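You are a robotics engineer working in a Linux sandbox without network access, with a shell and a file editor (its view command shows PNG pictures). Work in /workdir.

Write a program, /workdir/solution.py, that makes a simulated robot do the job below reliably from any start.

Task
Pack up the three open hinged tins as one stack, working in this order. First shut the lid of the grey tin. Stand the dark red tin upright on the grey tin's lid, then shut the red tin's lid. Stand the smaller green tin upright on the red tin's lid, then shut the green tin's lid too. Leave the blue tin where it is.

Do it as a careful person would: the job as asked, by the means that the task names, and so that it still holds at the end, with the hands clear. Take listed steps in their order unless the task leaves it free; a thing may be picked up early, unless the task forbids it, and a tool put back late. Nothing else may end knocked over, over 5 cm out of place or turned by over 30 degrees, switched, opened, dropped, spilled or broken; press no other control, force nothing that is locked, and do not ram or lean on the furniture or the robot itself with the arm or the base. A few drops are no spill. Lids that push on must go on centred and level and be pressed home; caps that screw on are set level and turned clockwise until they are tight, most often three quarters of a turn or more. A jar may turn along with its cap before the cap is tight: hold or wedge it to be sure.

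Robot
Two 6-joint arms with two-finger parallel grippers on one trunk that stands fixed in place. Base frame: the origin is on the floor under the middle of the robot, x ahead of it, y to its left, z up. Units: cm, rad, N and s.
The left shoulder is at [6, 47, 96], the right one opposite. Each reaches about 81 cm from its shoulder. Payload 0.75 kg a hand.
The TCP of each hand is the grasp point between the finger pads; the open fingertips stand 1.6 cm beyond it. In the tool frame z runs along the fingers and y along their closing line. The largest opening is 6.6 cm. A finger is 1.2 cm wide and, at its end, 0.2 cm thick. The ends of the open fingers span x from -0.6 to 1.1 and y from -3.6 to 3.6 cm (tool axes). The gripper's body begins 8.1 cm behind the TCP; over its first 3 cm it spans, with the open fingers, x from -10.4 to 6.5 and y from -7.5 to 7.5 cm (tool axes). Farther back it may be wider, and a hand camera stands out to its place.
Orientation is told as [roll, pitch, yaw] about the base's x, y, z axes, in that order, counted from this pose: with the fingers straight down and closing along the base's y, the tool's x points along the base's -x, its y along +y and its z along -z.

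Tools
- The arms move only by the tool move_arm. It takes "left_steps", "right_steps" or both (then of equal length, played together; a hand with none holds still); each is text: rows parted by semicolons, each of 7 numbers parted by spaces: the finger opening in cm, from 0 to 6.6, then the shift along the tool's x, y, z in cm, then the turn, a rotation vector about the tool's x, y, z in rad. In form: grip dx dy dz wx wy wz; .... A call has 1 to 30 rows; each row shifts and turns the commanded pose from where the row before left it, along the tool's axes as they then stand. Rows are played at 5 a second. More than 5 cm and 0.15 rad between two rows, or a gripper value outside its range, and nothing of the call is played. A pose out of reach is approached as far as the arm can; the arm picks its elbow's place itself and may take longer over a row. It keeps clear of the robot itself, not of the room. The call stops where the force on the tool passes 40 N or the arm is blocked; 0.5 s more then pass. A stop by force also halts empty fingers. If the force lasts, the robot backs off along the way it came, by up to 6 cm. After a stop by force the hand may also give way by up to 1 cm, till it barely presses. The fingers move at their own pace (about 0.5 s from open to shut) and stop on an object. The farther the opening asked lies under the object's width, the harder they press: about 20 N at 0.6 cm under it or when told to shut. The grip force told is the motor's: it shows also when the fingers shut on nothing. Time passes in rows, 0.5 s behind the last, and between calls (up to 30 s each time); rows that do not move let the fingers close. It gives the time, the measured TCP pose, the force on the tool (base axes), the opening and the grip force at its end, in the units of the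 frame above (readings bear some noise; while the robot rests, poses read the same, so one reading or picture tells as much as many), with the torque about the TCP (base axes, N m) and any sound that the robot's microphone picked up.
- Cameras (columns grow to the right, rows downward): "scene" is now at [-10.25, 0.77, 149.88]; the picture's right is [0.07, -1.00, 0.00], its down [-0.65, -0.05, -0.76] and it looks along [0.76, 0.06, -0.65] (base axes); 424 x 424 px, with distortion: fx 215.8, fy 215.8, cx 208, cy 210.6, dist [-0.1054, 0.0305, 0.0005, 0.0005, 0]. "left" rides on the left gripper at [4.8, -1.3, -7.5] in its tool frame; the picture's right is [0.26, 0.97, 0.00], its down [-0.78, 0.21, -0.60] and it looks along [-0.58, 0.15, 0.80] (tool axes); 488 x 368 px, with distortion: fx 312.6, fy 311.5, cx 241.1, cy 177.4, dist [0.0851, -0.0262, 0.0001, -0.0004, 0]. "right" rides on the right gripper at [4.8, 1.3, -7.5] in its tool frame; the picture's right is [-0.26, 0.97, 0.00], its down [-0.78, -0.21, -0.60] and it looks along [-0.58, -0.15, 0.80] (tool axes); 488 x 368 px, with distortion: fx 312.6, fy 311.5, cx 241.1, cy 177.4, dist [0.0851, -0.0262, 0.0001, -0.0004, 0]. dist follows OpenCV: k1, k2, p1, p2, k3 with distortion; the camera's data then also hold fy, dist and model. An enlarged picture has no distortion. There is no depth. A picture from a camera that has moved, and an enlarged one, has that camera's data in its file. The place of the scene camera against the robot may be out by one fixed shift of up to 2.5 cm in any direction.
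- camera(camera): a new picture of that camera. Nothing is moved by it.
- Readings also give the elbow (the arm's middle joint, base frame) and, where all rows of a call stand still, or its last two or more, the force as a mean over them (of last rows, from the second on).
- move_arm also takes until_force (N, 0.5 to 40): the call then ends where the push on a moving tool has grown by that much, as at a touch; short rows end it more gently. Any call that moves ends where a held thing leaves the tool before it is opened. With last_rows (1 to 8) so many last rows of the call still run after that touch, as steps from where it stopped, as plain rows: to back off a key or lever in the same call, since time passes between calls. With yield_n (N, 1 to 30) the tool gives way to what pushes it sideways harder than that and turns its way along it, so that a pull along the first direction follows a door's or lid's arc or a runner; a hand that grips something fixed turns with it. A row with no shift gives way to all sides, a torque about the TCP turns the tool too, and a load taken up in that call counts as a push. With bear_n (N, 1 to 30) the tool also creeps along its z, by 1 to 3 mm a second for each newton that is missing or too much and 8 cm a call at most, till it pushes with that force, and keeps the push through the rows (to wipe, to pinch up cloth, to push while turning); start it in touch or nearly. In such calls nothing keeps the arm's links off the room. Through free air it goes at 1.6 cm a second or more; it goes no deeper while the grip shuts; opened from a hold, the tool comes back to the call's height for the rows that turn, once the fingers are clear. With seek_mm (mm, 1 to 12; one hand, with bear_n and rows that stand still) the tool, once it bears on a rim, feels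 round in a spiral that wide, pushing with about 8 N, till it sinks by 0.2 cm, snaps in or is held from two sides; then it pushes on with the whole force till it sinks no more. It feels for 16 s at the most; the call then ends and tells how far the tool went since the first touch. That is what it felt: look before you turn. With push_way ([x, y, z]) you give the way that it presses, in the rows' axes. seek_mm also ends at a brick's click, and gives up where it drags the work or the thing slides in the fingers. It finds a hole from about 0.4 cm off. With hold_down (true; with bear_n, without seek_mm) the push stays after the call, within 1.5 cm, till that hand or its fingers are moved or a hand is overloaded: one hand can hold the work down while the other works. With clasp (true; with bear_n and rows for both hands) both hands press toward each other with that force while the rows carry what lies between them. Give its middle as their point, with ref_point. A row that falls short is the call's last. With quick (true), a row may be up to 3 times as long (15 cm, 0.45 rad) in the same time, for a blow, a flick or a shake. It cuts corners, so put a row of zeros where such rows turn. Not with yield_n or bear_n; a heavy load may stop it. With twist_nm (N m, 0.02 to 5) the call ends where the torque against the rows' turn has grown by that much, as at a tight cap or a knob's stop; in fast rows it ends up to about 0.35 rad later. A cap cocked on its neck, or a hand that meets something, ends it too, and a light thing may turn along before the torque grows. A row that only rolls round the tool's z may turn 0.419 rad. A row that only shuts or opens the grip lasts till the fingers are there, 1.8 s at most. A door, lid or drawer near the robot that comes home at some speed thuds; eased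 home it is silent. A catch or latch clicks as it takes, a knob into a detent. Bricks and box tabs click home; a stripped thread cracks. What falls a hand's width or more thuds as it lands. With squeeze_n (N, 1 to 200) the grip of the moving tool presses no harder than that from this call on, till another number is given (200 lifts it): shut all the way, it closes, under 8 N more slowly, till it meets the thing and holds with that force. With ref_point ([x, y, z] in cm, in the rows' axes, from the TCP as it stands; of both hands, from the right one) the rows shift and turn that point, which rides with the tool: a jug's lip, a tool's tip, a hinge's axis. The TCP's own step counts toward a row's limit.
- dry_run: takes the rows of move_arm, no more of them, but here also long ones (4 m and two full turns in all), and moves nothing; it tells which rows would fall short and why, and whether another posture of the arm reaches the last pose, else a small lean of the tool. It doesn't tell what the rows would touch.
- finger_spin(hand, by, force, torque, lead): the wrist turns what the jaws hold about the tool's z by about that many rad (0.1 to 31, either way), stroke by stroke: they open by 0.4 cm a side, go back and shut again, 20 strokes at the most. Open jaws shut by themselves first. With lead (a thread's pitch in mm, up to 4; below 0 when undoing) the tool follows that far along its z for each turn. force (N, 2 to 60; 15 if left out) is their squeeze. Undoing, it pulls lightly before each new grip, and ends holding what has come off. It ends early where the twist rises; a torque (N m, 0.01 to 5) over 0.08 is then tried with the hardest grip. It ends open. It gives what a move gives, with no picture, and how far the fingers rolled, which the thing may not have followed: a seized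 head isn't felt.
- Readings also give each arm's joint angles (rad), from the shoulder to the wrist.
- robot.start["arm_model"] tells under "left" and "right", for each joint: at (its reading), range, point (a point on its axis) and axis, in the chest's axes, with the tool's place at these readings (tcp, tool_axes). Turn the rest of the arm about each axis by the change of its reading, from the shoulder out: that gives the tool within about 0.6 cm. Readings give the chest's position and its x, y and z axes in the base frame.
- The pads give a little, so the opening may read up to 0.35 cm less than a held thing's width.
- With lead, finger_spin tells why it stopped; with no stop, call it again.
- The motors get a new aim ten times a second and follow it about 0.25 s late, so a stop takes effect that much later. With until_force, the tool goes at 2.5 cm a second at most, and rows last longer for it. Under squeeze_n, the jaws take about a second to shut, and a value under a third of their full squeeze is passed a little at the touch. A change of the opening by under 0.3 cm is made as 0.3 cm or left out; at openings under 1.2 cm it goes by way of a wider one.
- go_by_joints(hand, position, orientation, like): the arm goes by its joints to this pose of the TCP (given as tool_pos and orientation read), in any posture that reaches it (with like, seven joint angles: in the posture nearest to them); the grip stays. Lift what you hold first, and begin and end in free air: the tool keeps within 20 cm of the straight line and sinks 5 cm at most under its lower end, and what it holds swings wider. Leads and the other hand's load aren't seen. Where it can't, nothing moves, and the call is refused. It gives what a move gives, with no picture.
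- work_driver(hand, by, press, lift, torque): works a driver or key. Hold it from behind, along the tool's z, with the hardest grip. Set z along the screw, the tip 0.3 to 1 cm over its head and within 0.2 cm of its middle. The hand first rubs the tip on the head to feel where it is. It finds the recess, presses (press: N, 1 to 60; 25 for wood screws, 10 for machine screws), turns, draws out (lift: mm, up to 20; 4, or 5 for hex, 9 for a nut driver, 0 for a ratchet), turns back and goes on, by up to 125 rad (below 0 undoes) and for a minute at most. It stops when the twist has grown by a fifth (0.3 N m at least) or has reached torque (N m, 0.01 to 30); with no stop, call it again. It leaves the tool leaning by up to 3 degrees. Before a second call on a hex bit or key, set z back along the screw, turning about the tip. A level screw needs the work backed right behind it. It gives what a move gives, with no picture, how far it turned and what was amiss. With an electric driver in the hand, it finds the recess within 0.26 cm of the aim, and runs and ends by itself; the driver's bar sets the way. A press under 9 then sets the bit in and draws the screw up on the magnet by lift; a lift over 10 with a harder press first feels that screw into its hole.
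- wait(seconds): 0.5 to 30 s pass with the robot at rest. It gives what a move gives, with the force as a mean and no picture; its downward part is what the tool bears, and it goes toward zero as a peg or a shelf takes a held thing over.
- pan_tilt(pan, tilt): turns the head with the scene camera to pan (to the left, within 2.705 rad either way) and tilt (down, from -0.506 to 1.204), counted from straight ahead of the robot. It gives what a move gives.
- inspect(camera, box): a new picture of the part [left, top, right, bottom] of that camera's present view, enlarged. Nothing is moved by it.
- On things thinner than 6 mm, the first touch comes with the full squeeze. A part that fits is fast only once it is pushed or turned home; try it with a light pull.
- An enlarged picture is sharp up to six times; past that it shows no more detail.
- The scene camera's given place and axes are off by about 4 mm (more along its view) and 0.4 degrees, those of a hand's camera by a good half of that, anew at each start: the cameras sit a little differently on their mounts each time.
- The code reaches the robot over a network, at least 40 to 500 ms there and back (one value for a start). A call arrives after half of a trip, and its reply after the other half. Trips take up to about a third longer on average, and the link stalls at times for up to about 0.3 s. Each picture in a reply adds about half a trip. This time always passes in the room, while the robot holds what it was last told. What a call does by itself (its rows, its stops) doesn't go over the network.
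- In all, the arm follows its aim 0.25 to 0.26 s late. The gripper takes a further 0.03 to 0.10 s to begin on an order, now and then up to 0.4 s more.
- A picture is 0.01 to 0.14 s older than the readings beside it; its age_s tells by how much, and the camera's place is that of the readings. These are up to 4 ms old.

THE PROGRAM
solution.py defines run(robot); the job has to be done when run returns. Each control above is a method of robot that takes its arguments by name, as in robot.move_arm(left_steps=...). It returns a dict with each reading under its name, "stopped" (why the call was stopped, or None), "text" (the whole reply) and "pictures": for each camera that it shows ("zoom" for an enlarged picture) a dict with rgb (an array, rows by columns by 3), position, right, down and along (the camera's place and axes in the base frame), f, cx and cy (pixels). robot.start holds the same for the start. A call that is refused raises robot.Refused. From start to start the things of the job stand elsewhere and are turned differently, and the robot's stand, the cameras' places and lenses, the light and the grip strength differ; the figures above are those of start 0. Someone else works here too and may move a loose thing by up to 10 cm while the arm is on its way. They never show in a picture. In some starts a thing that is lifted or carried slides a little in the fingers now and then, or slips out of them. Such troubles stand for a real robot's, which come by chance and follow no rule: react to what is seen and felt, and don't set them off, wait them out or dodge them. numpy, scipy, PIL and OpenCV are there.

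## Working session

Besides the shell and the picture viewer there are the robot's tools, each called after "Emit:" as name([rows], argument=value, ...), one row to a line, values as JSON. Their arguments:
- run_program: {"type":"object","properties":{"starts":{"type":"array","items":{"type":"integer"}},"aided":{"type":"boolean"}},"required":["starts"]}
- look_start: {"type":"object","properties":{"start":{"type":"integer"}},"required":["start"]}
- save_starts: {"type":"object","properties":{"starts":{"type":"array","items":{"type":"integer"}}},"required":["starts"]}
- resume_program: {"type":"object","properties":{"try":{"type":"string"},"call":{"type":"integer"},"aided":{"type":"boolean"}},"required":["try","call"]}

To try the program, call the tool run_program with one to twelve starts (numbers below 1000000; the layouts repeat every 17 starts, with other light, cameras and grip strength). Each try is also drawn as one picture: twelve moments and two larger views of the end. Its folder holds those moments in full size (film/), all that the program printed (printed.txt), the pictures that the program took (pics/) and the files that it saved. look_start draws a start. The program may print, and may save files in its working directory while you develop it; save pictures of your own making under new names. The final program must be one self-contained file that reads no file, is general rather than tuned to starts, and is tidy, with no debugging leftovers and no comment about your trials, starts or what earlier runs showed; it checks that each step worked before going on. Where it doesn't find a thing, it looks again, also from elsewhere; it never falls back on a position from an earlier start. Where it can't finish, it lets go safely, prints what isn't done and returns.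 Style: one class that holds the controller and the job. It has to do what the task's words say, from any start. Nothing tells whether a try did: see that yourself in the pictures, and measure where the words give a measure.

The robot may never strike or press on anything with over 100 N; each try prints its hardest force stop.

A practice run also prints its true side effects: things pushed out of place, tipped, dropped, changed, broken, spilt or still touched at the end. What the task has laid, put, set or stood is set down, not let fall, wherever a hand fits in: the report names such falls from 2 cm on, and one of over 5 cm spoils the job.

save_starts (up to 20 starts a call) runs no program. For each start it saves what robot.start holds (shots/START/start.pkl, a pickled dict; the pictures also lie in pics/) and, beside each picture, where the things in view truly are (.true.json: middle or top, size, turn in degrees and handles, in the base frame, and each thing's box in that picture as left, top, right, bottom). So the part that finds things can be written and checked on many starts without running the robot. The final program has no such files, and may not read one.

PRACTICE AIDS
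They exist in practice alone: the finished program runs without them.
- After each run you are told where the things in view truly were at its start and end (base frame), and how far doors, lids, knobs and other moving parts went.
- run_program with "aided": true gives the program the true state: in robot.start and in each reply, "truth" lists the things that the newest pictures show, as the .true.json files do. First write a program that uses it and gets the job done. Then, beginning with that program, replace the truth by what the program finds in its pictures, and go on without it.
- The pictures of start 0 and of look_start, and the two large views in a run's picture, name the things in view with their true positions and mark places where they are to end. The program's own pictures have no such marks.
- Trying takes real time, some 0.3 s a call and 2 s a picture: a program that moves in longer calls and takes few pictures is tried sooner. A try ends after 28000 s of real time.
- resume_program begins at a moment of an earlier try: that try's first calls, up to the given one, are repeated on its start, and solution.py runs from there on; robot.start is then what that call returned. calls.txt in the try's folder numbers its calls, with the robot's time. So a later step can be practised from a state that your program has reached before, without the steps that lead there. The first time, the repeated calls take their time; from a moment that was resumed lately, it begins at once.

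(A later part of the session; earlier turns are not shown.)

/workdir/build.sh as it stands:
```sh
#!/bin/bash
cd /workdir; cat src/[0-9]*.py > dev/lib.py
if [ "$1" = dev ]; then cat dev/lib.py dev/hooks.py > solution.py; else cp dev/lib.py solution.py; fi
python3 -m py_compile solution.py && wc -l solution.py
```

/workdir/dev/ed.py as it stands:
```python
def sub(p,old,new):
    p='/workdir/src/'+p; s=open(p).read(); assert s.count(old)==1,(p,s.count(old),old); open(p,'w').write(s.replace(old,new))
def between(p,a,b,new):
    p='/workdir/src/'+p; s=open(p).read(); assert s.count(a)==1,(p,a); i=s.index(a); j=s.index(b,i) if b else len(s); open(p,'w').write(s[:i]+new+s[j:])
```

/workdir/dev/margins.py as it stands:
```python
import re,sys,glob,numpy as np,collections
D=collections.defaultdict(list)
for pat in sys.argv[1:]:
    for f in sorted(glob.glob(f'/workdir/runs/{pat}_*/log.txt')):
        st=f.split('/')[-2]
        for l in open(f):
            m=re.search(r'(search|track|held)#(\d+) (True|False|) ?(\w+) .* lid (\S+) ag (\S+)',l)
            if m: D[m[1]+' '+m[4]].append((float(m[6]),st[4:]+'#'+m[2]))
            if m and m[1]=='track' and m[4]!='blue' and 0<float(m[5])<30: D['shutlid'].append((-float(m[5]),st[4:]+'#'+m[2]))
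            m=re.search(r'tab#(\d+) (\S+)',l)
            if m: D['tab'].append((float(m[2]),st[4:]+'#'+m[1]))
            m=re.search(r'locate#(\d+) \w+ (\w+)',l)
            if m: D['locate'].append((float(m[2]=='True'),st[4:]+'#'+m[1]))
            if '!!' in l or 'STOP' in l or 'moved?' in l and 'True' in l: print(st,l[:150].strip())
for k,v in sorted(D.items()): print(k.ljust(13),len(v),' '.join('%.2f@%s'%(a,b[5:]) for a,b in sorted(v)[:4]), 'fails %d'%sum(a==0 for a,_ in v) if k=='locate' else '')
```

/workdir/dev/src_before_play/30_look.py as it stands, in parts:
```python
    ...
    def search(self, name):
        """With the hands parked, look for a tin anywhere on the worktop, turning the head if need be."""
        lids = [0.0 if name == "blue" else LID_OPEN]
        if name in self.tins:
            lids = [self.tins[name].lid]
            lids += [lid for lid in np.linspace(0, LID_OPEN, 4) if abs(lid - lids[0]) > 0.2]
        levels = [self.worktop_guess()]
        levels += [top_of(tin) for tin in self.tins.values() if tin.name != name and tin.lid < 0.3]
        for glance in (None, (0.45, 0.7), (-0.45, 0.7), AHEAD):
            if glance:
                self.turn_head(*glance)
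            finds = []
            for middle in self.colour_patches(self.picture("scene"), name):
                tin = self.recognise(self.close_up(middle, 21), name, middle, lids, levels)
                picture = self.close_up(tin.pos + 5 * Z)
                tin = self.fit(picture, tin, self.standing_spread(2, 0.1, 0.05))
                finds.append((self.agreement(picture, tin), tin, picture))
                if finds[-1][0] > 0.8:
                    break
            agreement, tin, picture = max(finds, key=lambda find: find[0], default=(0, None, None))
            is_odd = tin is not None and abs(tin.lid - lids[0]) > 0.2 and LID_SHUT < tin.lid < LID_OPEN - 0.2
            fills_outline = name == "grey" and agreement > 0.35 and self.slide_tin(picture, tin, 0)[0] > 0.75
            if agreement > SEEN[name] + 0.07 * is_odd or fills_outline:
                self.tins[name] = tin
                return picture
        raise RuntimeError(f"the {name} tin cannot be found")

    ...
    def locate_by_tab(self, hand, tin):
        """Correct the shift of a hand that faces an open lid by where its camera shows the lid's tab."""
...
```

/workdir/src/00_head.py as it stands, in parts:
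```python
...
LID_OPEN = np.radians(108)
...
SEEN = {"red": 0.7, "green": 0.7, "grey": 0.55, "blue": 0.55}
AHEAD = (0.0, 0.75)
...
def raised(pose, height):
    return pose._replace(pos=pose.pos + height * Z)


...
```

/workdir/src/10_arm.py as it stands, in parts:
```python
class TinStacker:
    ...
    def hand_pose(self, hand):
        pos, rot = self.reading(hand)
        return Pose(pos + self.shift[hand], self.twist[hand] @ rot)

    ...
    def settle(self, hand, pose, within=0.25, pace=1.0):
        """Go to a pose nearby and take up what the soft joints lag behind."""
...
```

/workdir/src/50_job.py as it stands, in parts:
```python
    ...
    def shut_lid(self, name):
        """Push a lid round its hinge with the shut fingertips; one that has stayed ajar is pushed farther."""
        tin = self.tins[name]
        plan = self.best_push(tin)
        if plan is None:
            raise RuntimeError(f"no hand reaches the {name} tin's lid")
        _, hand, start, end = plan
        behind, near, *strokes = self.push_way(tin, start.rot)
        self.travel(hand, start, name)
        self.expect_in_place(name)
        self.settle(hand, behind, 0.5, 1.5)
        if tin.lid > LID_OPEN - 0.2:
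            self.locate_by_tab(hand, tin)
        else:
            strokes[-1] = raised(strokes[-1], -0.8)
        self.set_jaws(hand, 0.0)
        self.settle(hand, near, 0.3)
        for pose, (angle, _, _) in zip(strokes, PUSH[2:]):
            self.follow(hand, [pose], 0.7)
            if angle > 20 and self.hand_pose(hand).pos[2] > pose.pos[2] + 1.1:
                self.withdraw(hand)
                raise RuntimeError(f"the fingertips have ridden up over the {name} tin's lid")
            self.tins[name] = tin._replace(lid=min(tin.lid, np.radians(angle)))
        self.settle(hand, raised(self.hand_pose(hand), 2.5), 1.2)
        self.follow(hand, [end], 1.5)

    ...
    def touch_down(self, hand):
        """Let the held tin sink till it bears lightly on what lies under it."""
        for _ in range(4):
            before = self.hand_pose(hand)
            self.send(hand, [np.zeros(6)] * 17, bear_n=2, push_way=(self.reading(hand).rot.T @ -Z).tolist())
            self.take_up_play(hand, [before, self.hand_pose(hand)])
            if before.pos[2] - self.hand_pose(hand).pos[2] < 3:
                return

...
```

View /workdir/pics/s.png

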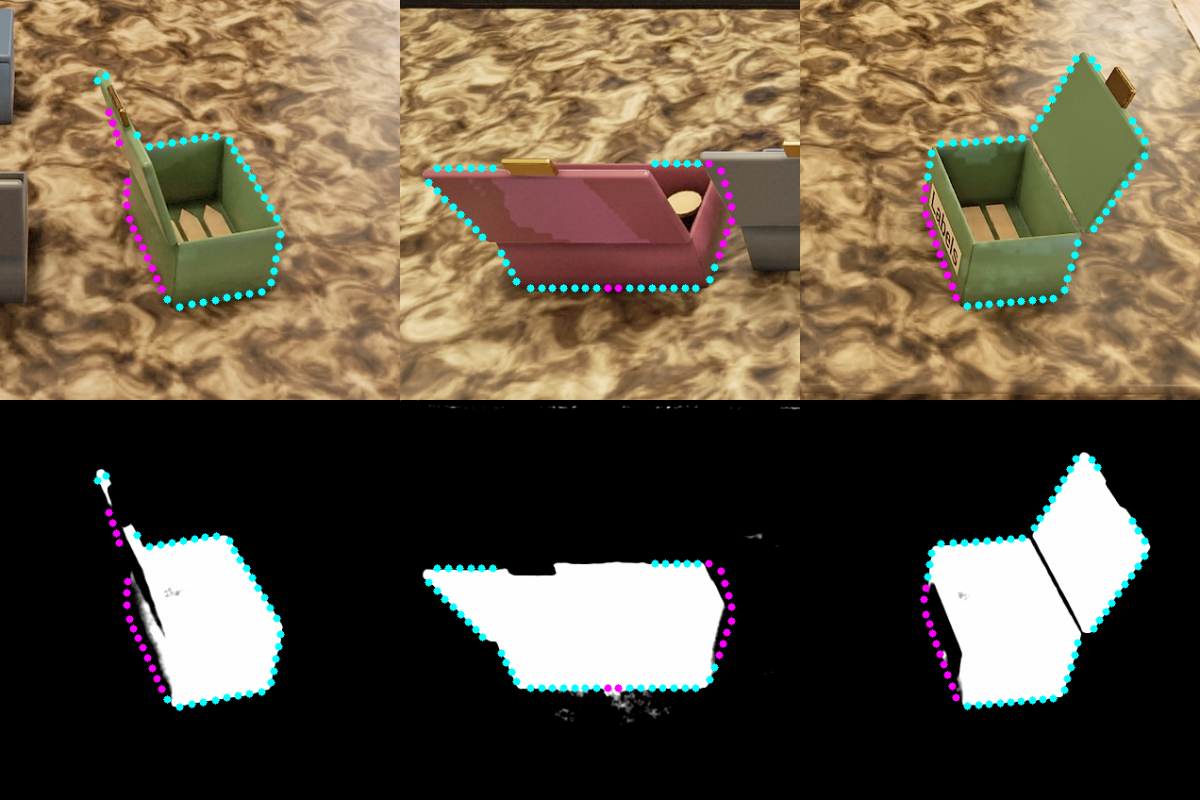

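```bash
cd /workdir/dev && python3 - <<'E'
from ed import *
sub('30_look.py','''        for glance in (None, (0.45, 0.7), (-0.45, 0.7), AHEAD):
''','''        for glance, leeway in ((None, 0), ((0.45, 0.7), 0), ((-0.45, 0.7), 0), (AHEAD, 0.12)):
''')
sub('30_look.py','''            if agreement > SEEN[name] + 0.07 * is_odd or fills_outline:
''','''            if agreement > SEEN[name] + (0.07 if is_odd else -leeway) or fills_outline:
''')
sub('30_look.py','''        """With the hands parked, look for a tin anywhere on the worktop, turning the head if need be."""
''','''        """With the hands parked, look for a tin anywhere on the worktop, turning the head if need be.

        A find with its lid at an odd angle needs more proof; the last look needs less, as glare may hide a face.
        """
''')
sub('50_job.py','''        if tin.lid > LID_OPEN - 0.2:
            self.locate_by_tab(hand, tin)
        else:
            strokes[-1] = raised(strokes[-1], -0.8)
''','''        is_wide_open = tin.lid > LID_OPEN - 0.2
        if is_wide_open:
            self.locate_by_tab(hand, tin)
''')
sub('50_job.py','''        self.settle(hand, raised(self.hand_pose(hand), 2.5), 1.2)
''','''        if not is_wide_open:
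            self.touch_down(hand)
        self.settle(hand, raised(self.hand_pose(hand), 2.5), 1.2)
''')
sub('50_job.py','one that has stayed ajar is pushed farther.','one that has stayed ajar is pressed home.')
sub('50_job.py','"""Let the held tin sink till it bears lightly on what lies under it."""','"""Let the hand sink till it, or the tin that it holds, bears lightly on what lies under it."""')
E
cd ..; awk 'length>120' src/*.py; ./build.sh dev; sed -n '/def shut_lid/,/def nudge/p' src/50_job.py
```

```text
1357 solution.py
    def shut_lid(self, name):
        """Push a lid round its hinge with the shut fingertips; one that has stayed ajar is pressed home."""
        tin = self.tins[name]
        plan = self.best_push(tin)
        if plan is None:
            raise RuntimeError(f"no hand reaches the {name} tin's lid")
        _, hand, start, end = plan
        behind, near, *strokes = self.push_way(tin, start.rot)
        self.travel(hand, start, name)
        self.expect_in_place(name)
        self.settle(hand, behind, 0.5, 1.5)
        is_wide_open = tin.lid > LID_OPEN - 0.2
        if is_wide_open:
            self.locate_by_tab(hand, tin)
        self.set_jaws(hand, 0.0)
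        self.settle(hand, near, 0.3)
        for pose, (angle, _, _) in zip(strokes, PUSH[2:]):
            self.follow(hand, [pose], 0.7)
            if angle > 20 and self.hand_pose(hand).pos[2] > pose.pos[2] + 1.1:
                self.withdraw(hand)
                raise RuntimeError(f"the fingertips have ridden up over the {name} tin's lid")
            self.tins[name] = tin._replace(lid=min(tin.lid, np.radians(angle)))
        if not is_wide_open:
            self.touch_down(hand)
        self.settle(hand, raised(self.hand_pose(hand), 2.5), 1.2)
        self.follow(hand, [end], 1.5)

    def nudge(self, name, hand, way):
```

Emit:
run_program(starts=[786788,756877,122079,658750,835506,342812,199427,891617,88810,700030])

```text
start 786788: the program ran to its end; ended at 309 s after 231 calls; force stops 0; side effects: none; picture: runs/034_start786788/film.png
truly, at the start (base frame, cm): pocket change tin lid middle [43.3, 5.0, 101.4], turned to 108.0 degrees (shut 0.0, open 108.0); mending tin middle [47.6, 23.0, 94.2], turned 90.0 degrees; mending tin lid middle [41.3, 23.0, 101.4], turned to 108.0 degrees (shut 0.0, open 108.0); plant label tin middle [45.9, -23.5, 94.7], turned -69.0 degrees; plant label tin lid middle [51.1, -21.5, 101.9], turned to 108.0 degrees (shut 0.0, open 108.0); plant label middle [47.4, -22.7, 92.0], turned -69.0 degrees
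truly, at the end (base frame, cm): pocket change tin lid middle [49.8, 5.0, 97.3], turned to -0.0 degrees (shut 0.0, open 108.0); mending tin middle [49.9, 4.9, 100.5], turned 91.0 degrees; mending tin lid middle [50.1, 4.9, 103.6], turned to -0.0 degrees (shut 0.0, open 108.0); plant label tin middle [50.5, 4.8, 107.3], turned 91.0 degrees; plant label tin lid middle [50.7, 4.8, 110.9], turned to -0.0 degrees (shut 0.0, open 108.0)
truly, parts that move: pocket change tin lid turns from 0 (shut) to 108 (open) degrees: 108 at the start, -0 to 108 on the way, -0 at the end; mending tin lid turns from 0 (shut) to 108 (open) degrees: 108 at the start, -0 to 108 on the way, -0 at the end; plant label tin lid turns from 0 (shut) to 108 (open) degrees: 108 at the start, -0 to 108 on the way, -0 at the end; flower bulb tin lid turns from 0 (shut) to 108 (open) degrees: -0 at the start, -0 to -0 on the way, -0 at the end; pan cabinet drawer slides from 0 (shut) to 392 (open) mm: 0 at the start, 0 to 0 on the way, 0 at the end; food box cabinet drawer slides from 0 (shut) to 392 (open) mm: 0 at the start, 0 to 0 on the way, 0 at the end
The three tins are stacked and shut.

start 756877: the program ran to its end; ended at 331 s after 257 calls; force stops 0; side effects: none; picture: runs/034_start756877/film.png
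truly, at the start (base frame, cm): pocket change tin lid middle [41.7, 10.0, 101.4], turned to 108.0 degrees (shut 0.0, open 108.0); mending tin middle [46.0, 28.0, 94.2], turned 90.0 degrees; mending tin lid middle [39.7, 28.0, 101.4], turned to 108.0 degrees (shut 0.0, open 108.0); plant label tin middle [49.5, -10.8, 94.7], turned 14.0 degrees; plant label tin lid middle [48.2, -5.3, 101.9], turned to 108.0 degrees (shut 0.0, open 108.0)
truly, at the end (base frame, cm): pocket change tin lid middle [48.2, 10.0, 97.3], turned to -0.0 degrees (shut 0.0, open 108.0); mending tin middle [48.3, 10.2, 100.5], turned 90.0 degrees; mending tin lid middle [48.4, 10.2, 103.6], turned to -0.0 degrees (shut 0.0, open 108.0); plant label tin middle [48.4, 10.3, 107.3], turned 89.0 degrees; plant label tin lid middle [48.7, 10.3, 110.9], turned to -0.0 degrees (shut 0.0, open 108.0)
truly, parts that move: pocket change tin lid turns from 0 (shut) to 108 (open) degrees: 108 at the start, -0 to 108 on the way, -0 at the end; mending tin lid turns from 0 (shut) to 108 (open) degrees: 108 at the start, -0 to 108 on the way, -0 at the end; plant label tin lid turns from 0 (shut) to 108 (open) degrees: 108 at the start, -0 to 108 on the way, -0 at the end; flower bulb tin lid turns from 0 (shut) to 108 (open) degrees: -0 at the start, -0 to -0 on the way, -0 at the end; pan cabinet drawer slides from 0 (shut) to 392 (open) mm: 0 at the start, 0 to 0 on the way, 0 at the end; food box cabinet drawer slides from 0 (shut) to 392 (open) mm: 0 at the start, 0 to 0 on the way, 0 at the end
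The three tins are stacked and shut.

start 122079: the program ran to its end; ended at 285 s after 192 calls; force stops 0; side effects: none; picture: runs/034_start122079/film.png
truly, at the start (base frame, cm): pocket change tin lid middle [27.5, 5.0, 101.4], turned to 108.0 degrees (shut 0.0, open 108.0); mending tin middle [31.8, 23.0, 94.2], turned 90.0 degrees; mending tin lid middle [25.5, 23.0, 101.4], turned to 108.0 degrees (shut 0.0, open 108.0); plant label tin middle [39.6, -15.3, 94.7], turned -14.0 degrees; plant label tin lid middle [40.9, -9.8, 101.9], turned to 108.0 degrees (shut 0.0, open 108.0); thread spool middle [33.1, 18.1, 93.6], turned 97.0 degrees; thread spool middle [33.1, 22.4, 93.6], turned 83.0 degrees; pocket change tin middle [33.8, 5.0, 94.2], turned 90.0 degrees; brass token middle [35.7, 8.2, 92.0], turned 86.0 degrees; brass token middle [35.6, 4.1, 92.0], turned 93.0 degrees; brass token middle [35.4, 0.4, 92.0], turned 90.0 degrees; flower bulb tin lid middle [56.0, 5.0, 98.4], turned to -0.0 degrees (shut 0.0, open 108.0); plant label middle [38.9, -17.5, 92.0], turned -14.0 degrees; plant label middle [39.4, -15.6, 92.0], turned -13.0 degrees; flower bulb tin middle [55.8, 5.0, 94.7], turned 90.0 degrees; plant label middle [39.9, -13.6, 92.0], turned -14.0 degrees
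truly, at the end (base frame, cm): pocket change tin lid middle [34.0, 5.0, 97.3], turned to -0.0 degrees (shut 0.0, open 108.0); mending tin middle [33.9, 4.7, 100.5], turned 89.0 degrees; mending tin lid middle [34.1, 4.7, 103.6], turned to -0.0 degrees (shut 0.0, open 108.0); plant label tin middle [34.4, 4.7, 107.3], turned 89.0 degrees; plant label tin lid middle [34.6, 4.7, 110.9], turned to -0.0 degrees (shut 0.0, open 108.0)
truly, parts that move: pocket change tin lid turns from 0 (shut) to 108 (open) degrees: 108 at the start, -0 to 108 on the way, -0 at the end; mending tin lid turns from 0 (shut) to 108 (open) degrees: 108 at the start, -0 to 108 on the way, -0 at the end; plant label tin lid turns from 0 (shut) to 108 (open) degrees: 108 at the start, -0 to 108 on the way, -0 at the end; flower bulb tin lid turns from 0 (shut) to 108 (open) degrees: -0 at the start, -0 to -0 on the way, -0 at the end; pan cabinet drawer slides from 0 (shut) to 392 (open) mm: 0 at the start, 0 to 0 on the way, 0 at the end; food box cabinet drawer slides from 0 (shut) to 392 (open) mm: 0 at the start, 0 to 0 on the way, 0 at the end
The three tins are stacked and shut.

start 658750: the program ran to its end; ended at 325 s after 229 calls; force stops 0; side effects: none; picture: runs/034_start658750/film.png
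truly, at the start (base frame, cm): pocket change tin lid middle [34.6, 10.0, 101.4], turned to 108.0 degrees (shut 0.0, open 108.0); mending tin middle [38.9, 28.0, 94.2], turned 90.0 degrees; mending tin lid middle [32.6, 28.0, 101.4], turned to 108.0 degrees (shut 0.0, open 108.0); plant label tin middle [36.0, -15.5, 94.7], turned -87.0 degrees; plant label tin lid middle [41.6, -15.2, 101.9], turned to 108.0 degrees (shut 0.0, open 108.0); thread spool middle [40.2, 23.1, 93.6], turned 97.0 degrees; thread spool middle [40.2, 27.4, 93.6], turned 83.0 degrees; pocket change tin middle [40.9, 10.0, 94.2], turned 90.0 degrees; brass token middle [42.8, 13.2, 92.0], turned 86.0 degrees; brass token middle [42.7, 9.1, 92.0], turned 93.0 degrees; brass token middle [42.5, 5.4, 92.0], turned 90.0 degrees; plant label middle [37.7, -15.3, 92.0], turned -87.0 degrees; flower bulb tin lid middle [63.1, 10.0, 98.4], turned to -0.0 degrees (shut 0.0, open 108.0)
truly, at the end (base frame, cm): pocket change tin lid middle [41.1, 10.0, 97.3], turned to -0.0 degrees (shut 0.0, open 108.0); mending tin middle [41.0, 9.8, 100.5], turned 89.0 degrees; mending tin lid middle [41.2, 9.8, 103.6], turned to -0.0 degrees (shut 0.0, open 108.0); plant label tin middle [41.3, 10.2, 107.3], turned 89.0 degrees; plant label tin lid middle [41.5, 10.2, 110.9], turned to -0.0 degrees (shut 0.0, open 108.0); thread spool middle [42.3, 9.2, 99.9], turned 82.0 degrees
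truly, parts that move: pocket change tin lid turns from 0 (shut) to 108 (open) degrees: 108 at the start, -0 to 108 on the way, -0 at the end; mending tin lid turns from 0 (shut) to 108 (open) degrees: 108 at the start, -0 to 108 on the way, -0 at the end; plant label tin lid turns from 0 (shut) to 108 (open) degrees: 108 at the start, -0 to 108 on the way, -0 at the end; flower bulb tin lid turns from 0 (shut) to 108 (open) degrees: -0 at the start, -0 to -0 on the way, -0 at the end; food box cabinet drawer slides from 0 (shut) to 392 (open) mm: 0 at the start, 0 to 0 on the way, 0 at the end; pan cabinet drawer slides from 0 (shut) to 392 (open) mm: 0 at the start, 0 to 0 on the way, 0 at the end
The three tins are stacked and shut.

start 835506: the program ran to its end; ended at 378 s after 229 calls; force stops 0; side effects: none; picture: runs/034_start835506/film.png
truly, at the start (base frame, cm): pocket change tin lid middle [46.7, 17.2, 101.4], turned to 108.0 degrees (shut 0.0, open 108.0); mending tin middle [51.0, 35.2, 94.2], turned 90.0 degrees; mending tin lid middle [44.7, 35.2, 101.4], turned to 108.0 degrees (shut 0.0, open 108.0); plant label tin middle [37.0, -0.3, 94.7], turned 174.0 degrees; plant label tin lid middle [36.4, -5.9, 101.9], turned to 108.0 degrees (shut 0.0, open 108.0); plant label middle [37.4, 2.0, 92.0], turned 174.0 degrees; thread spool middle [52.3, 30.3, 93.6], turned 97.0 degrees; pocket change tin middle [53.0, 17.2, 94.2], turned 90.0 degrees; plant label middle [37.2, 0.0, 92.0], turned 175.0 degrees; thread spool middle [52.3, 34.6, 93.6], turned 83.0 degrees; plant label middle [37.0, -2.0, 92.0], turned 174.0 degrees
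truly, at the end (base frame, cm): pocket change tin lid middle [53.2, 17.2, 97.3], turned to -0.0 degrees (shut 0.0, open 108.0); mending tin middle [54.0, 17.0, 100.5], turned 90.0 degrees; mending tin lid middle [54.1, 17.0, 103.6], turned to -0.0 degrees (shut 0.0, open 108.0); plant label tin middle [54.4, 17.1, 107.3], turned 89.0 degrees; plant label tin lid middle [54.6, 17.1, 110.9], turned to -0.0 degrees (shut 0.0, open 108.0); plant label middle [52.6, 17.0, 104.6], turned 89.0 degrees; plant label middle [54.7, 17.0, 104.6], turned 89.0 degrees
truly, parts that move: pocket change tin lid turns from 0 (shut) to 108 (open) degrees: 108 at the start, -0 to 108 on the way, -0 at the end; mending tin lid turns from 0 (shut) to 108 (open) degrees: 108 at the start, -0 to 108 on the way, -0 at the end; plant label tin lid turns from 0 (shut) to 108 (open) degrees: 108 at the start, -0 to 108 on the way, -0 at the end; pan cabinet drawer slides from 0 (shut) to 392 (open) mm: 0 at the start, 0 to 0 on the way, 0 at the end; flower bulb tin lid turns from 0 (shut) to 108 (open) degrees: -0 at the start, -0 to -0 on the way, -0 at the end; food box cabinet drawer slides from 0 (shut) to 392 (open) mm: 0 at the start, 0 to 0 on the way, 0 at the end
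The three tins are stacked and shut.

start 342812: the program ran to its end; ended at 266 s after 218 calls; force stops 0; side effects: none; picture: runs/034_start342812/film.png
truly, at the start (base frame, cm): pocket change tin lid middle [46.7, 17.2, 101.4], turned to 108.0 degrees (shut 0.0, open 108.0); mending tin middle [51.0, 35.2, 94.2], turned 90.0 degrees; mending tin lid middle [44.7, 35.2, 101.4], turned to 108.0 degrees (shut 0.0, open 108.0); plant label tin middle [37.0, -0.3, 94.7], turned 174.0 degrees; plant label tin lid middle [36.4, -5.9, 101.9], turned to 108.0 degrees (shut 0.0, open 108.0); thread spool middle [52.3, 30.3, 93.6], turned 97.0 degrees; thread spool middle [52.3, 34.6, 93.6], turned 83.0 degrees; pocket change tin middle [53.0, 17.2, 94.2], turned 90.0 degrees; plant label middle [37.4, 2.0, 92.0], turned 174.0 degrees; plant label middle [37.2, 0.0, 92.0], turned 175.0 degrees; plant label middle [37.0, -2.0, 92.0], turned 174.0 degrees
truly, at the end (base frame, cm): pocket change tin lid middle [53.2, 17.2, 97.3], turned to -0.0 degrees (shut 0.0, open 108.0); mending tin middle [53.4, 17.0, 100.5], turned 90.0 degrees; mending tin lid middle [53.6, 17.0, 103.6], turned to -0.0 degrees (shut 0.0, open 108.0); plant label tin middle [53.9, 17.2, 107.3], turned 89.0 degrees; plant label tin lid middle [54.1, 17.2, 110.9], turned to -0.0 degrees (shut 0.0, open 108.0); thread spool middle [55.5, 17.1, 99.9], turned 87.0 degrees
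truly, parts that move: pocket change tin lid turns from 0 (shut) to 108 (open) degrees: 108 at the start, -0 to 108 on the way, -0 at the end; mending tin lid turns from 0 (shut) to 108 (open) degrees: 108 at the start, -0 to 108 on the way, -0 at the end; plant label tin lid turns from 0 (shut) to 108 (open) degrees: 108 at the start, -0 to 108 on the way, -0 at the end; pan cabinet drawer slides from 0 (shut) to 392 (open) mm: 0 at the start, 0 to 0 on the way, 0 at the end; flower bulb tin lid turns from 0 (shut) to 108 (open) degrees: -0 at the start, -0 to -0 on the way, -0 at the end; food box cabinet drawer slides from 0 (shut) to 392 (open) mm: 0 at the start, 0 to 0 on the way, 0 at the end
The three tins are stacked and shut.

start 199427: the program ran to its end; ended at 278 s after 223 calls; force stops 0; side effects: none; picture: runs/034_start199427/film.png
truly, at the start (base frame, cm): pocket change tin lid middle [34.6, 10.0, 101.4], turned to 108.0 degrees (shut 0.0, open 108.0); mending tin middle [38.9, 28.0, 94.2], turned 90.0 degrees; mending tin lid middle [32.6, 28.0, 101.4], turned to 108.0 degrees (shut 0.0, open 108.0); plant label tin middle [36.0, -15.5, 94.7], turned -87.0 degrees; plant label tin lid middle [41.6, -15.2, 101.9], turned to 108.0 degrees (shut 0.0, open 108.0); thread spool middle [40.2, 23.1, 93.6], turned 97.0 degrees; thread spool middle [40.2, 27.4, 93.6], turned 83.0 degrees; pocket change tin middle [40.9, 10.0, 94.2], turned 90.0 degrees; brass token middle [42.8, 13.2, 92.0], turned 86.0 degrees; brass token middle [42.5, 5.4, 92.0], turned 90.0 degrees; plant label middle [37.7, -15.3, 92.0], turned -87.0 degrees; flower bulb tin lid middle [63.1, 10.0, 98.4], turned to -0.0 degrees (shut 0.0, open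 108.0)
truly, at the end (base frame, cm): pocket change tin lid middle [41.1, 10.0, 97.3], turned to -0.0 degrees (shut 0.0, open 108.0); mending tin middle [41.0, 9.9, 100.5], turned 90.0 degrees; mending tin lid middle [41.2, 9.8, 103.6], turned to -0.0 degrees (shut 0.0, open 108.0); plant label tin middle [41.2, 9.9, 107.3], turned 89.0 degrees; plant label tin lid middle [41.4, 9.9, 110.9], turned to -0.0 degrees (shut 0.0, open 108.0); thread spool middle [42.4, 9.2, 99.9], turned 83.0 degrees
truly, parts that move: pocket change tin lid turns from 0 (shut) to 108 (open) degrees: 108 at the start, -0 to 108 on the way, -0 at the end; mending tin lid turns from 0 (shut) to 108 (open) degrees: 108 at the start, -0 to 108 on the way, -0 at the end; plant label tin lid turns from 0 (shut) to 108 (open) degrees: 108 at the start, -0 to 108 on the way, -0 at the end; flower bulb tin lid turns from 0 (shut) to 108 (open) degrees: -0 at the start, -0 to -0 on the way, -0 at the end; food box cabinet drawer slides from 0 (shut) to 392 (open) mm: 0 at the start, 0 to 0 on the way, 0 at the end; pan cabinet drawer slides from 0 (shut) to 392 (open) mm: 0 at the start, 0 to 0 on the way, 0 at the end
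The three tins are stacked and shut.

start 891617: the program ran to its end; ended at 335 s after 223 calls; force stops 0; side effects: none; picture: runs/034_start891617/film.png
truly, at the start (base frame, cm): pocket change tin lid middle [46.7, 12.0, 101.4], turned to 108.0 degrees (shut 0.0, open 108.0); mending tin middle [51.0, 30.0, 94.2], turned 90.0 degrees; mending tin lid middle [44.7, 30.0, 101.4], turned to 108.0 degrees (shut 0.0, open 108.0); plant label tin middle [50.8, -8.7, 94.7], turned 34.0 degrees; plant label tin lid middle [47.6, -4.1, 101.9], turned to 108.0 degrees (shut 0.0, open 108.0); thread spool middle [52.3, 25.1, 93.6], turned 97.0 degrees; thread spool middle [52.3, 29.4, 93.6], turned 83.0 degrees; pocket change tin middle [53.0, 12.0, 94.2], turned 90.0 degrees
truly, at the end (base frame, cm): pocket change tin lid middle [53.3, 11.9, 97.3], turned to -0.0 degrees (shut 0.0, open 108.0); mending tin middle [53.2, 11.5, 100.5], turned 90.0 degrees; mending tin lid middle [53.4, 11.5, 103.6], turned to -0.0 degrees (shut 0.0, open 108.0); plant label tin middle [53.5, 11.4, 107.3], turned 88.0 degrees; plant label tin lid middle [53.7, 11.4, 110.9], turned to -0.0 degrees (shut 0.0, open 108.0)
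truly, parts that move: pocket change tin lid turns from 0 (shut) to 108 (open) degrees: 108 at the start, -0 to 108 on the way, -0 at the end; mending tin lid turns from 0 (shut) to 108 (open) degrees: 108 at the start, -0 to 108 on the way, -0 at the end; plant label tin lid turns from 0 (shut) to 108 (open) degrees: 108 at the start, -0 to 108 on the way, -0 at the end; food box cabinet drawer slides from 0 (shut) to 392 (open) mm: 0 at the start, 0 to 0 on the way, 0 at the end; flower bulb tin lid turns from 0 (shut) to 108 (open) degrees: -0 at the start, -0 to -0 on the way, -0 at the end; pan cabinet drawer slides from 0 (shut) to 392 (open) mm: 0 at the start, 0 to 0 on the way, 0 at the end
The three tins are stacked and shut.

start 88810: the program ran to its end; ended at 239 s after 191 calls; force stops 0; side effects: none; picture: runs/034_start88810/film.png
truly, at the start (base frame, cm): pocket change tin lid middle [27.5, 5.0, 101.4], turned to 108.0 degrees (shut 0.0, open 108.0); mending tin middle [31.8, 23.0, 94.2], turned 90.0 degrees; mending tin lid middle [25.5, 23.0, 101.4], turned to 108.0 degrees (shut 0.0, open 108.0); plant label tin middle [39.6, -15.3, 94.7], turned -14.0 degrees; plant label tin lid middle [40.9, -9.8, 101.9], turned to 108.0 degrees (shut 0.0, open 108.0); thread spool middle [33.1, 18.1, 93.6], turned 97.0 degrees; plant label middle [38.9, -17.5, 92.0], turned -14.0 degrees; plant label middle [39.4, -15.6, 92.0], turned -13.0 degrees; plant label middle [39.9, -13.6, 92.0], turned -14.0 degrees; pan cabinet drawer middle [48.5, 39.0, 77.0], slid to 0.0 (shut 0.0, open 39.2)
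truly, at the end (base frame, cm): pocket change tin lid middle [34.0, 5.0, 97.3], turned to -0.0 degrees (shut 0.0, open 108.0); mending tin middle [33.7, 4.8, 100.5], turned 90.0 degrees; mending tin lid middle [33.9, 4.8, 103.6], turned to -0.0 degrees (shut 0.0, open 108.0); plant label tin middle [34.1, 4.8, 107.3], turned 92.0 degrees; plant label tin lid middle [34.3, 4.8, 110.9], turned to -0.0 degrees (shut 0.0, open 108.0)
truly, parts that move: pocket change tin lid turns from 0 (shut) to 108 (open) degrees: 108 at the start, -0 to 108 on the way, -0 at the end; mending tin lid turns from 0 (shut) to 108 (open) degrees: 108 at the start, -0 to 108 on the way, -0 at the end; plant label tin lid turns from 0 (shut) to 108 (open) degrees: 108 at the start, -0 to 108 on the way, -0 at the end; pan cabinet drawer slides from 0 (shut) to 392 (open) mm: 0 at the start, 0 to 0 on the way, 0 at the end; flower bulb tin lid turns from 0 (shut) to 108 (open) degrees: -0 at the start, -0 to -0 on the way, -0 at the end; food box cabinet drawer slides from 0 (shut) to 392 (open) mm: 0 at the start, 0 to 0 on the way, 0 at the end
The three tins are stacked and shut.

start 700030: the program ran to its end; ended at 300 s after 220 calls; force stops 0; side effects: none; picture: runs/034_start700030/film.png
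truly, at the start (base frame, cm): pocket change tin lid middle [40.1, 5.0, 101.4], turned to 108.0 degrees (shut 0.0, open 108.0); mending tin middle [44.4, 23.0, 94.2], turned 90.0 degrees; mending tin lid middle [38.1, 23.0, 101.4], turned to 108.0 degrees (shut 0.0, open 108.0); plant label tin middle [51.7, -18.8, 94.7], turned -172.0 degrees; plant label tin lid middle [52.5, -24.4, 101.9], turned to 108.0 degrees (shut 0.0, open 108.0); thread spool middle [45.7, 18.1, 93.6], turned 97.0 degrees; plant label middle [52.1, -20.5, 92.0], turned -172.0 degrees; plant label middle [51.8, -18.5, 92.0], turned -172.0 degrees
truly, at the end (base frame, cm): pocket change tin lid middle [46.6, 5.0, 97.3], turned to -0.0 degrees (shut 0.0, open 108.0); mending tin middle [47.0, 4.6, 100.5], turned 91.0 degrees; mending tin lid middle [47.2, 4.6, 103.6], turned to -0.0 degrees (shut 0.0, open 108.0); plant label tin middle [47.5, 4.5, 107.3], turned 90.0 degrees; plant label tin lid middle [47.7, 4.5, 110.9], turned to -0.0 degrees (shut 0.0, open 108.0)
truly, parts that move: pocket change tin lid turns from 0 (shut) to 108 (open) degrees: 108 at the start, -0 to 108 on the way, -0 at the end; mending tin lid turns from 0 (shut) to 108 (open) degrees: 108 at the start, -0 to 108 on the way, -0 at the end; plant label tin lid turns from 0 (shut) to 108 (open) degrees: 108 at the start, -0 to 108 on the way, -0 at the end; flower bulb tin lid turns from 0 (shut) to 108 (open) degrees: -0 at the start, -0 to -0 on the way, -0 at the end; food box cabinet drawer slides from 0 (shut) to 392 (open) mm: 0 at the start, 0 to 0 on the way, 0 at the end; pan cabinet drawer slides from 0 (shut) to 392 (open) mm: 0 at the start, 0 to 0 on the way, 0 at the end
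The three tins are stacked and shut.
```

```bash
cd /workdir; ls; ls runs | tail -15; for d in runs/034_*; do echo $d $(grep -c "SHUT green" $d/log.txt) $(grep -c touch $d/log.txt); done; python3 dev/margins.py 034
```

```text
__pycache__
build.sh
dev
mont.py
pics
runs
shots
solution.py
src
start0
tools_show.py
033_start572678
033_start586268
033_start843672
033_start865794
033_start914716
034_start122079
034_start199427
034_start342812
034_start658750
034_start700030
034_start756877
034_start786788
034_start835506
034_start88810
034_start891617
runs/034_start122079 1 4
runs/034_start199427 1 6
runs/034_start342812 1 6
runs/034_start658750 1 6
runs/034_start700030 1 6
runs/034_start756877 1 8
runs/034_start786788 1 6
runs/034_start835506 1 6
runs/034_start88810 1 4
runs/034_start891617 1 8
held green    91 0.00@835506#75 0.38@342812#70 0.72@756877#65 0.75@122079#60 
held red      54 0.68@756877#42 0.70@835506#38 0.84@342812#34 0.89@891617#34 
locate        49 0.00@199427#54 0.00@199427#66 0.00@342812#67 0.00@658750#54 fails 9
search blue   10 0.59@700030#12 0.61@786788#12 0.62@199427#12 0.63@756877#20 
search green  10 0.79@756877#14 0.83@700030#6 0.95@199427#6 0.98@658750#6 
search grey   10 0.84@342812#9 0.93@700030#9 0.94@756877#17 0.97@835506#13 
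search red    10 0.75@342812#3 0.76@835506#7 0.84@756877#3 0.86@199427#3 
shutlid       38 -1.50@835506#90 -1.40@342812#50 -1.40@342812#63 -1.40@342812#85 
tab           30 0.60@199427#25 0.64@658750#25 0.65@88810#25 0.66@658750#48 
track blue    79 0.00@700030#80 0.00@700030#87 0.00@786788#81 0.00@786788#88 
track green   79 0.79@756877#22 0.79@756877#27 0.79@756877#34 0.79@756877#50 
track grey    79 0.69@342812#28 0.69@342812#51 0.73@342812#44 0.73@342812#64 
track red     79 0.74@835506#24 0.76@835506#19 0.78@835506#31 0.81@342812#15 
```

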